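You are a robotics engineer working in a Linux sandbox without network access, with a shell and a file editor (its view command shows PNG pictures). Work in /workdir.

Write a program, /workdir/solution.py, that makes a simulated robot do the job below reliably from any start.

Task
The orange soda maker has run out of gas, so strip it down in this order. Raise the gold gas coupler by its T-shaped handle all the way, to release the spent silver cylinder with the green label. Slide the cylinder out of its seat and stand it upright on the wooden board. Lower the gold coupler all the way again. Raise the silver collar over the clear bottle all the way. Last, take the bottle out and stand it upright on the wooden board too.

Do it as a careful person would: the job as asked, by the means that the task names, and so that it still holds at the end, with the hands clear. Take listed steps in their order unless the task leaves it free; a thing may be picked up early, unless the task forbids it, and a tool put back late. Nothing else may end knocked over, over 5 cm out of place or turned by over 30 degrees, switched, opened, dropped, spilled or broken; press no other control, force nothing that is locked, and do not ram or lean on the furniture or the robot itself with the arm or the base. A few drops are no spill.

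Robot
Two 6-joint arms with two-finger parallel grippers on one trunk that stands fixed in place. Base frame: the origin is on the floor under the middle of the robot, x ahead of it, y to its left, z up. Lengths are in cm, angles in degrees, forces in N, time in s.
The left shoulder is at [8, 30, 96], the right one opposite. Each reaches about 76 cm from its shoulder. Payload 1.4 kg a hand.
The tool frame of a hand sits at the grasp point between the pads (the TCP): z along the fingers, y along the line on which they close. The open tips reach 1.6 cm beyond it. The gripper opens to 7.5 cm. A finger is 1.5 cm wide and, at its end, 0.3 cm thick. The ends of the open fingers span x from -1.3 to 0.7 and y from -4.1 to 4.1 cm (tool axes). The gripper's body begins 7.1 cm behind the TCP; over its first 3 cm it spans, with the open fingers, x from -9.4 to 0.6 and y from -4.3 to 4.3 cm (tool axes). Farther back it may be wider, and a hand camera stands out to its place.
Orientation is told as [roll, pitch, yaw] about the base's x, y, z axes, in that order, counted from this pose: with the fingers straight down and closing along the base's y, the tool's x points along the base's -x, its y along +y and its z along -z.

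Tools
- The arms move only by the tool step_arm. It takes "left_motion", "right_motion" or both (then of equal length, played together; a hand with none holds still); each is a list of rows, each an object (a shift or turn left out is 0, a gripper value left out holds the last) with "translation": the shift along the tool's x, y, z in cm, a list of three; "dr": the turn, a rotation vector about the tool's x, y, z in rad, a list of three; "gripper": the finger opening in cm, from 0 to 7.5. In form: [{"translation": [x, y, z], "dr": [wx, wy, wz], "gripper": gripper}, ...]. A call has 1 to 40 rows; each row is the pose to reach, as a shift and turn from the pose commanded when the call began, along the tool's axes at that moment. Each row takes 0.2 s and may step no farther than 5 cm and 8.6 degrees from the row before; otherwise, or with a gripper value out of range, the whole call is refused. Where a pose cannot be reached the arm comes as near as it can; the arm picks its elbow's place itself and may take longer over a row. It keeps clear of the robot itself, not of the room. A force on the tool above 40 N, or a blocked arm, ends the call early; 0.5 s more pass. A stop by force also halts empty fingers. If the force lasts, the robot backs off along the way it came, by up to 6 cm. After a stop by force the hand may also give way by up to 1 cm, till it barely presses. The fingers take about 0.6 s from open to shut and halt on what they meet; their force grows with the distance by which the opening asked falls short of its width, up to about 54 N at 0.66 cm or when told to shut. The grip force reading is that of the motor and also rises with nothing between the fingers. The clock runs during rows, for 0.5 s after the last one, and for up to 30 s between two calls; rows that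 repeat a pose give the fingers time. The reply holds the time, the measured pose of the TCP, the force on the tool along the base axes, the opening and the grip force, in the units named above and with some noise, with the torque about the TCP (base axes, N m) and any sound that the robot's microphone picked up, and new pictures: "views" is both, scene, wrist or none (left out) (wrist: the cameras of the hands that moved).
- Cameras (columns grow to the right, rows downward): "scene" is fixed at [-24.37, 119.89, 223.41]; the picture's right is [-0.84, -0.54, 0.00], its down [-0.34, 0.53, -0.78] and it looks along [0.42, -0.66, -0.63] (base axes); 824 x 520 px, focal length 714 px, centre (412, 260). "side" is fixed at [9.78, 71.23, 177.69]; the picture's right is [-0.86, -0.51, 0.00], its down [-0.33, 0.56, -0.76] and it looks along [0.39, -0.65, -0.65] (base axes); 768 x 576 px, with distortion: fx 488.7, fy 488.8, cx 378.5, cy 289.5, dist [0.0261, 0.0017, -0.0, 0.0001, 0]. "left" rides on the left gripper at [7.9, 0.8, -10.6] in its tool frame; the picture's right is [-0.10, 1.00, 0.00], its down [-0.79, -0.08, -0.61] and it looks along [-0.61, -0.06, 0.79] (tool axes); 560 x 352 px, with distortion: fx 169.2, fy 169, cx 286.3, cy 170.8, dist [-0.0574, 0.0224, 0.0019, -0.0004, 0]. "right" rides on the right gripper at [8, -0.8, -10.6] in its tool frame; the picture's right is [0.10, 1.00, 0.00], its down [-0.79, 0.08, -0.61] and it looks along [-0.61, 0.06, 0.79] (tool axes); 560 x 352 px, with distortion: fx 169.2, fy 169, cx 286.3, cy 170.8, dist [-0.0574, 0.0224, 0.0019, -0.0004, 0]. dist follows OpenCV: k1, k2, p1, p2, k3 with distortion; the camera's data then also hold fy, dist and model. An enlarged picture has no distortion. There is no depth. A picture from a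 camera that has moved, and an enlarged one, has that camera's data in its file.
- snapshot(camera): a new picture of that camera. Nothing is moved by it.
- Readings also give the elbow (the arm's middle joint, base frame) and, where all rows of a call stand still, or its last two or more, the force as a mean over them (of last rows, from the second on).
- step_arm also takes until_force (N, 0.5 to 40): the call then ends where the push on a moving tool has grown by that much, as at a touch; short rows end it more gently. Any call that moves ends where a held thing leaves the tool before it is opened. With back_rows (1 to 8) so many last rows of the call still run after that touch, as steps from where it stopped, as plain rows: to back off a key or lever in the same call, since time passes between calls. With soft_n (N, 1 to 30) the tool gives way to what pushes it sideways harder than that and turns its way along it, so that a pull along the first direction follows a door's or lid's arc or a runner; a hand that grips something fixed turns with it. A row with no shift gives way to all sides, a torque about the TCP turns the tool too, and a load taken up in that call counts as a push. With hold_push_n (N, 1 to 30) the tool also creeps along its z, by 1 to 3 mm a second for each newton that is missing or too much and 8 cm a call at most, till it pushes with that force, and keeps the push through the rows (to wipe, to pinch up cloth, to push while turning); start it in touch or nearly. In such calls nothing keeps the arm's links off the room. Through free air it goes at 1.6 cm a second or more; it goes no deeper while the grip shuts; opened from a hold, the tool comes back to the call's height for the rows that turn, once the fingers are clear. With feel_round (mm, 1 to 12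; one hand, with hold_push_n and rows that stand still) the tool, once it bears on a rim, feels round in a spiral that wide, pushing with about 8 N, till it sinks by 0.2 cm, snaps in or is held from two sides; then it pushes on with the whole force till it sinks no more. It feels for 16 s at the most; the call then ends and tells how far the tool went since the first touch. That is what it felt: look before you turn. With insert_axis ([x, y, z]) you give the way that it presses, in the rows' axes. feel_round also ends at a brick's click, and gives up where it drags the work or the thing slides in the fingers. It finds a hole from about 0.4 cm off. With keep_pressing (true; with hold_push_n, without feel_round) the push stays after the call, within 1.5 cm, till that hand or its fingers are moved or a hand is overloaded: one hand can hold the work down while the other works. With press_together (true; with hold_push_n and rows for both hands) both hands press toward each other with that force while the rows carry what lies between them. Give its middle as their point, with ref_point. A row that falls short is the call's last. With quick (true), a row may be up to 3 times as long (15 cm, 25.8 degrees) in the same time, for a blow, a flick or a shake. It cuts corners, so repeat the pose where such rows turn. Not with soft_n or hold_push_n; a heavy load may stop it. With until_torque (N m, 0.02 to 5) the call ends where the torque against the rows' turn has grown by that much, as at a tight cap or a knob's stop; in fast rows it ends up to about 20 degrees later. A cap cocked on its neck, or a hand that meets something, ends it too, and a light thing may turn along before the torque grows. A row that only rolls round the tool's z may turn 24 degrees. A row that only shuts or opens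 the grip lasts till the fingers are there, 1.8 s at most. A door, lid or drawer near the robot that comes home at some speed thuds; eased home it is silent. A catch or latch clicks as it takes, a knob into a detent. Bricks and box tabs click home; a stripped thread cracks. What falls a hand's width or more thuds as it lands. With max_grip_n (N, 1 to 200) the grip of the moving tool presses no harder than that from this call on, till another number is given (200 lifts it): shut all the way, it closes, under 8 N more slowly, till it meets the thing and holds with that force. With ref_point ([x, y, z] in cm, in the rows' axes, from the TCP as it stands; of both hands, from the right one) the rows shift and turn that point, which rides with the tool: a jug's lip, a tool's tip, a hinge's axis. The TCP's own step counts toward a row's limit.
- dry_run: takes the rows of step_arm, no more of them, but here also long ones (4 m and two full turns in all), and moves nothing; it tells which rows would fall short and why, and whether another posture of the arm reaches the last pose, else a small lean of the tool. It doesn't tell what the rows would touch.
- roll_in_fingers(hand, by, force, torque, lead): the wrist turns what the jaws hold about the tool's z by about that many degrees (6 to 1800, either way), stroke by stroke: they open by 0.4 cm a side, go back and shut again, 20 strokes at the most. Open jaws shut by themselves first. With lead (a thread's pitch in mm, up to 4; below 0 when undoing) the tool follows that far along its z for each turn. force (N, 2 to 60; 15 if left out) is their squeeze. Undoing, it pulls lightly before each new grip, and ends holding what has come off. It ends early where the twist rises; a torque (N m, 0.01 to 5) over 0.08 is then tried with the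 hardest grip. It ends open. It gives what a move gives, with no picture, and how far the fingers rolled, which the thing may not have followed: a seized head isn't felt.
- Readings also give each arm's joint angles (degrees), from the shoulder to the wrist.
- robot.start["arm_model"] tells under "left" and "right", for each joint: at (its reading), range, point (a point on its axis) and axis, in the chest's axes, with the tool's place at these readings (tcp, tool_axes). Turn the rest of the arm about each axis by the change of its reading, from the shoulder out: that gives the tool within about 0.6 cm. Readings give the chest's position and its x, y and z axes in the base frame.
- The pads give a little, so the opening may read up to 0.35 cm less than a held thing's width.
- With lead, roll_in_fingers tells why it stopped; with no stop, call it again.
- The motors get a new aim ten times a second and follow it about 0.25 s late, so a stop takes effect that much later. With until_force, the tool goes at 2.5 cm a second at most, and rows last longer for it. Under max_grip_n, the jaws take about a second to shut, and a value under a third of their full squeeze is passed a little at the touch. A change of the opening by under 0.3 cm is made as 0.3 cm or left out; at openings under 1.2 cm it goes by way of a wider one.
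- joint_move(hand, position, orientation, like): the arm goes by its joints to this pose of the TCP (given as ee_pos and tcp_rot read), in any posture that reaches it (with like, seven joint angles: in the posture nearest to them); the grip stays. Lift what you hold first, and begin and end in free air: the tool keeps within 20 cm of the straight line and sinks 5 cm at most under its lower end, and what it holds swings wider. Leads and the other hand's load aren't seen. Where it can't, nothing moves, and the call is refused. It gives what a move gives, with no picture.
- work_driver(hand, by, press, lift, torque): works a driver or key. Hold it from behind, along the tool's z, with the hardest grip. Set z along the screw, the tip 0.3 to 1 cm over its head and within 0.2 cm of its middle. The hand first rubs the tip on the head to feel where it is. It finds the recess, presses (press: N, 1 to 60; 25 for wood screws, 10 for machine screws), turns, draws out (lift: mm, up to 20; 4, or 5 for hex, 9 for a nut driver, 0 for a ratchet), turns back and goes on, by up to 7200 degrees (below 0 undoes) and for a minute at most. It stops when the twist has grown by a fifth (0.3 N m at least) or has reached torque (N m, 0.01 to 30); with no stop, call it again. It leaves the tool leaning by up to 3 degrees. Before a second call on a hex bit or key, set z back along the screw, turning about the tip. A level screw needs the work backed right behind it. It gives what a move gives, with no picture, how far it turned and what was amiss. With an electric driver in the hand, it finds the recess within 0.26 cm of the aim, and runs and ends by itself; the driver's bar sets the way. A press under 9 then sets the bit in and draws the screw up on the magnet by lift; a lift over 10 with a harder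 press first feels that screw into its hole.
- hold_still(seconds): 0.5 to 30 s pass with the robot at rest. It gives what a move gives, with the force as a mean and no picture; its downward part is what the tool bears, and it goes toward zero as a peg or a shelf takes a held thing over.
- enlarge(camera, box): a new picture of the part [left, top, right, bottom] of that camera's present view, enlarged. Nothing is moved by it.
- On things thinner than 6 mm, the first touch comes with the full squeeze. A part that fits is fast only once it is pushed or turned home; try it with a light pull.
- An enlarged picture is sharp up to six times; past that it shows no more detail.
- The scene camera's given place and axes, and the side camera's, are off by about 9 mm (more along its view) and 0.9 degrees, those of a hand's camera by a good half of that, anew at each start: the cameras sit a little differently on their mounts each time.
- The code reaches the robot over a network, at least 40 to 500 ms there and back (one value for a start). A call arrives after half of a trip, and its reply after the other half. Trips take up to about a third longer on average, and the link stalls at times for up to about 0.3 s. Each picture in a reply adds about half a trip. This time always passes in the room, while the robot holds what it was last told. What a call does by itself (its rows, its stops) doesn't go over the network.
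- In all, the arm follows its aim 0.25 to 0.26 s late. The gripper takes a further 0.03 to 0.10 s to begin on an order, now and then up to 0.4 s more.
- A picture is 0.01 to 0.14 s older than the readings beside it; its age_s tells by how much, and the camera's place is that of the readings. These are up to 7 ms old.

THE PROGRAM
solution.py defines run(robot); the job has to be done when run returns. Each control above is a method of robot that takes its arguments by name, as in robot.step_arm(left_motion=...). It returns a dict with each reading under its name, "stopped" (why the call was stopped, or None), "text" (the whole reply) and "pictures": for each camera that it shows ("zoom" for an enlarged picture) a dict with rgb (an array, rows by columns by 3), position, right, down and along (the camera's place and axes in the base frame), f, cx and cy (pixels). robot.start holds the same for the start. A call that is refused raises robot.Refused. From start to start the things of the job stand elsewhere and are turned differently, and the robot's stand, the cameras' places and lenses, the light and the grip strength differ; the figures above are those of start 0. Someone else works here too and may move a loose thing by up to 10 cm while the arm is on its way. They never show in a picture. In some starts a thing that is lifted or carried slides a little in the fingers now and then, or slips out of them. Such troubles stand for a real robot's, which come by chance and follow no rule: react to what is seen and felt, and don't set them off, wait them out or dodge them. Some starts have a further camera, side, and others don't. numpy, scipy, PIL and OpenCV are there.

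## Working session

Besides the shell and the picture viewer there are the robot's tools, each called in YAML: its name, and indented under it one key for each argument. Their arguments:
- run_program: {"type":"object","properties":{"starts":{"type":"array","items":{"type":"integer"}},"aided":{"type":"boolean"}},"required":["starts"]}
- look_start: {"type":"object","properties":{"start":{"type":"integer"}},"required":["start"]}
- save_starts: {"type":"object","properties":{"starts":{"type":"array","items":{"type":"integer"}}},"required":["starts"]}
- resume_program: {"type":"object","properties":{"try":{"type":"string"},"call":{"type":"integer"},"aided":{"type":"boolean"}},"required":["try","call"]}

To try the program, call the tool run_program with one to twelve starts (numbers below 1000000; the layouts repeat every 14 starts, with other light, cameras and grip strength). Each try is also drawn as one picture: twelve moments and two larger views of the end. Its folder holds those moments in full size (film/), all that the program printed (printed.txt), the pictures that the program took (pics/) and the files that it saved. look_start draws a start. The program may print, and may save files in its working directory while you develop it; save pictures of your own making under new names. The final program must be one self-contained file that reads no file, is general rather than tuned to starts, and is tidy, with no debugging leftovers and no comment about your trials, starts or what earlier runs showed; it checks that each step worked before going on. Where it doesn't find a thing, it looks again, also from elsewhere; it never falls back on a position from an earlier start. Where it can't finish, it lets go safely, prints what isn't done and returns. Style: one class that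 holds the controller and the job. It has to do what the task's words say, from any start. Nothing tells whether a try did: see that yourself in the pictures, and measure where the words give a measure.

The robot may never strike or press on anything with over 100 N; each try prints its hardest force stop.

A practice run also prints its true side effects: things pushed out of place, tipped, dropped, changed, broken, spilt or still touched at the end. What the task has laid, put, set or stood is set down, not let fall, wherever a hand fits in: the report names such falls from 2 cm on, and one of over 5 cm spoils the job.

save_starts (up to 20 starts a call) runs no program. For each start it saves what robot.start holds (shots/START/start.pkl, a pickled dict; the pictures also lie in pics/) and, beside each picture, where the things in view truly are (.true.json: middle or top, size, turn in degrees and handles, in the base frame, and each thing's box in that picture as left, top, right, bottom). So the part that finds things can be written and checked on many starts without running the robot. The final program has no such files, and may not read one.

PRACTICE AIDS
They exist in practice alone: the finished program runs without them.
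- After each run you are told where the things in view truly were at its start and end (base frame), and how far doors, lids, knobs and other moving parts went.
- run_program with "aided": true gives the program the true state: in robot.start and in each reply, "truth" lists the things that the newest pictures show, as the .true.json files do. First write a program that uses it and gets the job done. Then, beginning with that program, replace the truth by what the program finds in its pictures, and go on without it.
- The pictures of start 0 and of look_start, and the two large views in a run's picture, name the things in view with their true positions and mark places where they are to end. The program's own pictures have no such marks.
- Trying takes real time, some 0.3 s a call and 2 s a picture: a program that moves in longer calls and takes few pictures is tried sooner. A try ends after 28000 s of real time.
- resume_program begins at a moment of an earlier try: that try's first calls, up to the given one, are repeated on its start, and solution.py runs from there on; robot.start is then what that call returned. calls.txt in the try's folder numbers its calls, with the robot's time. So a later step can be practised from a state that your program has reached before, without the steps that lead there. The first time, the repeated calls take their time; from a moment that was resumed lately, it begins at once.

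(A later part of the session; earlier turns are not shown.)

View /workdir/v_end078.png

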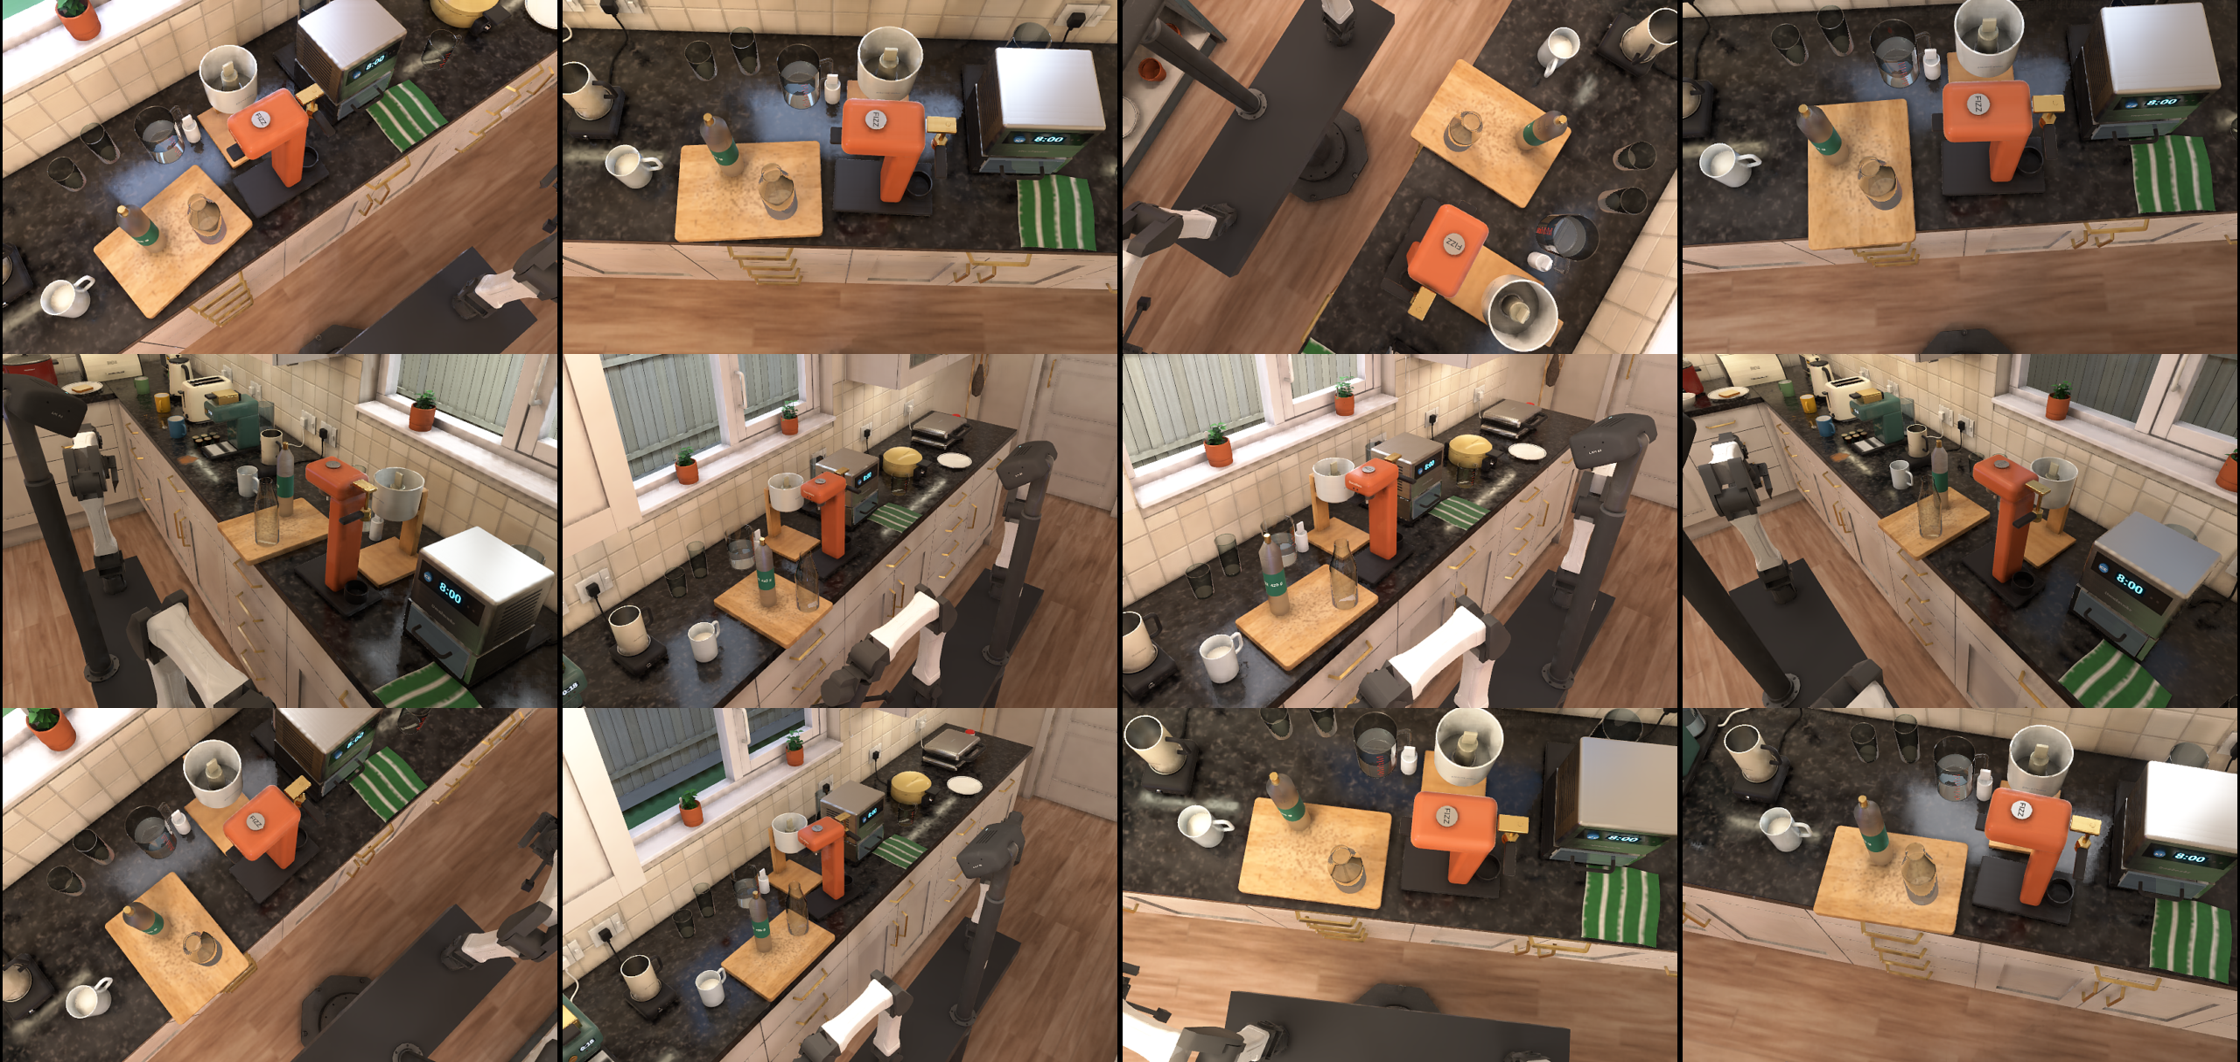

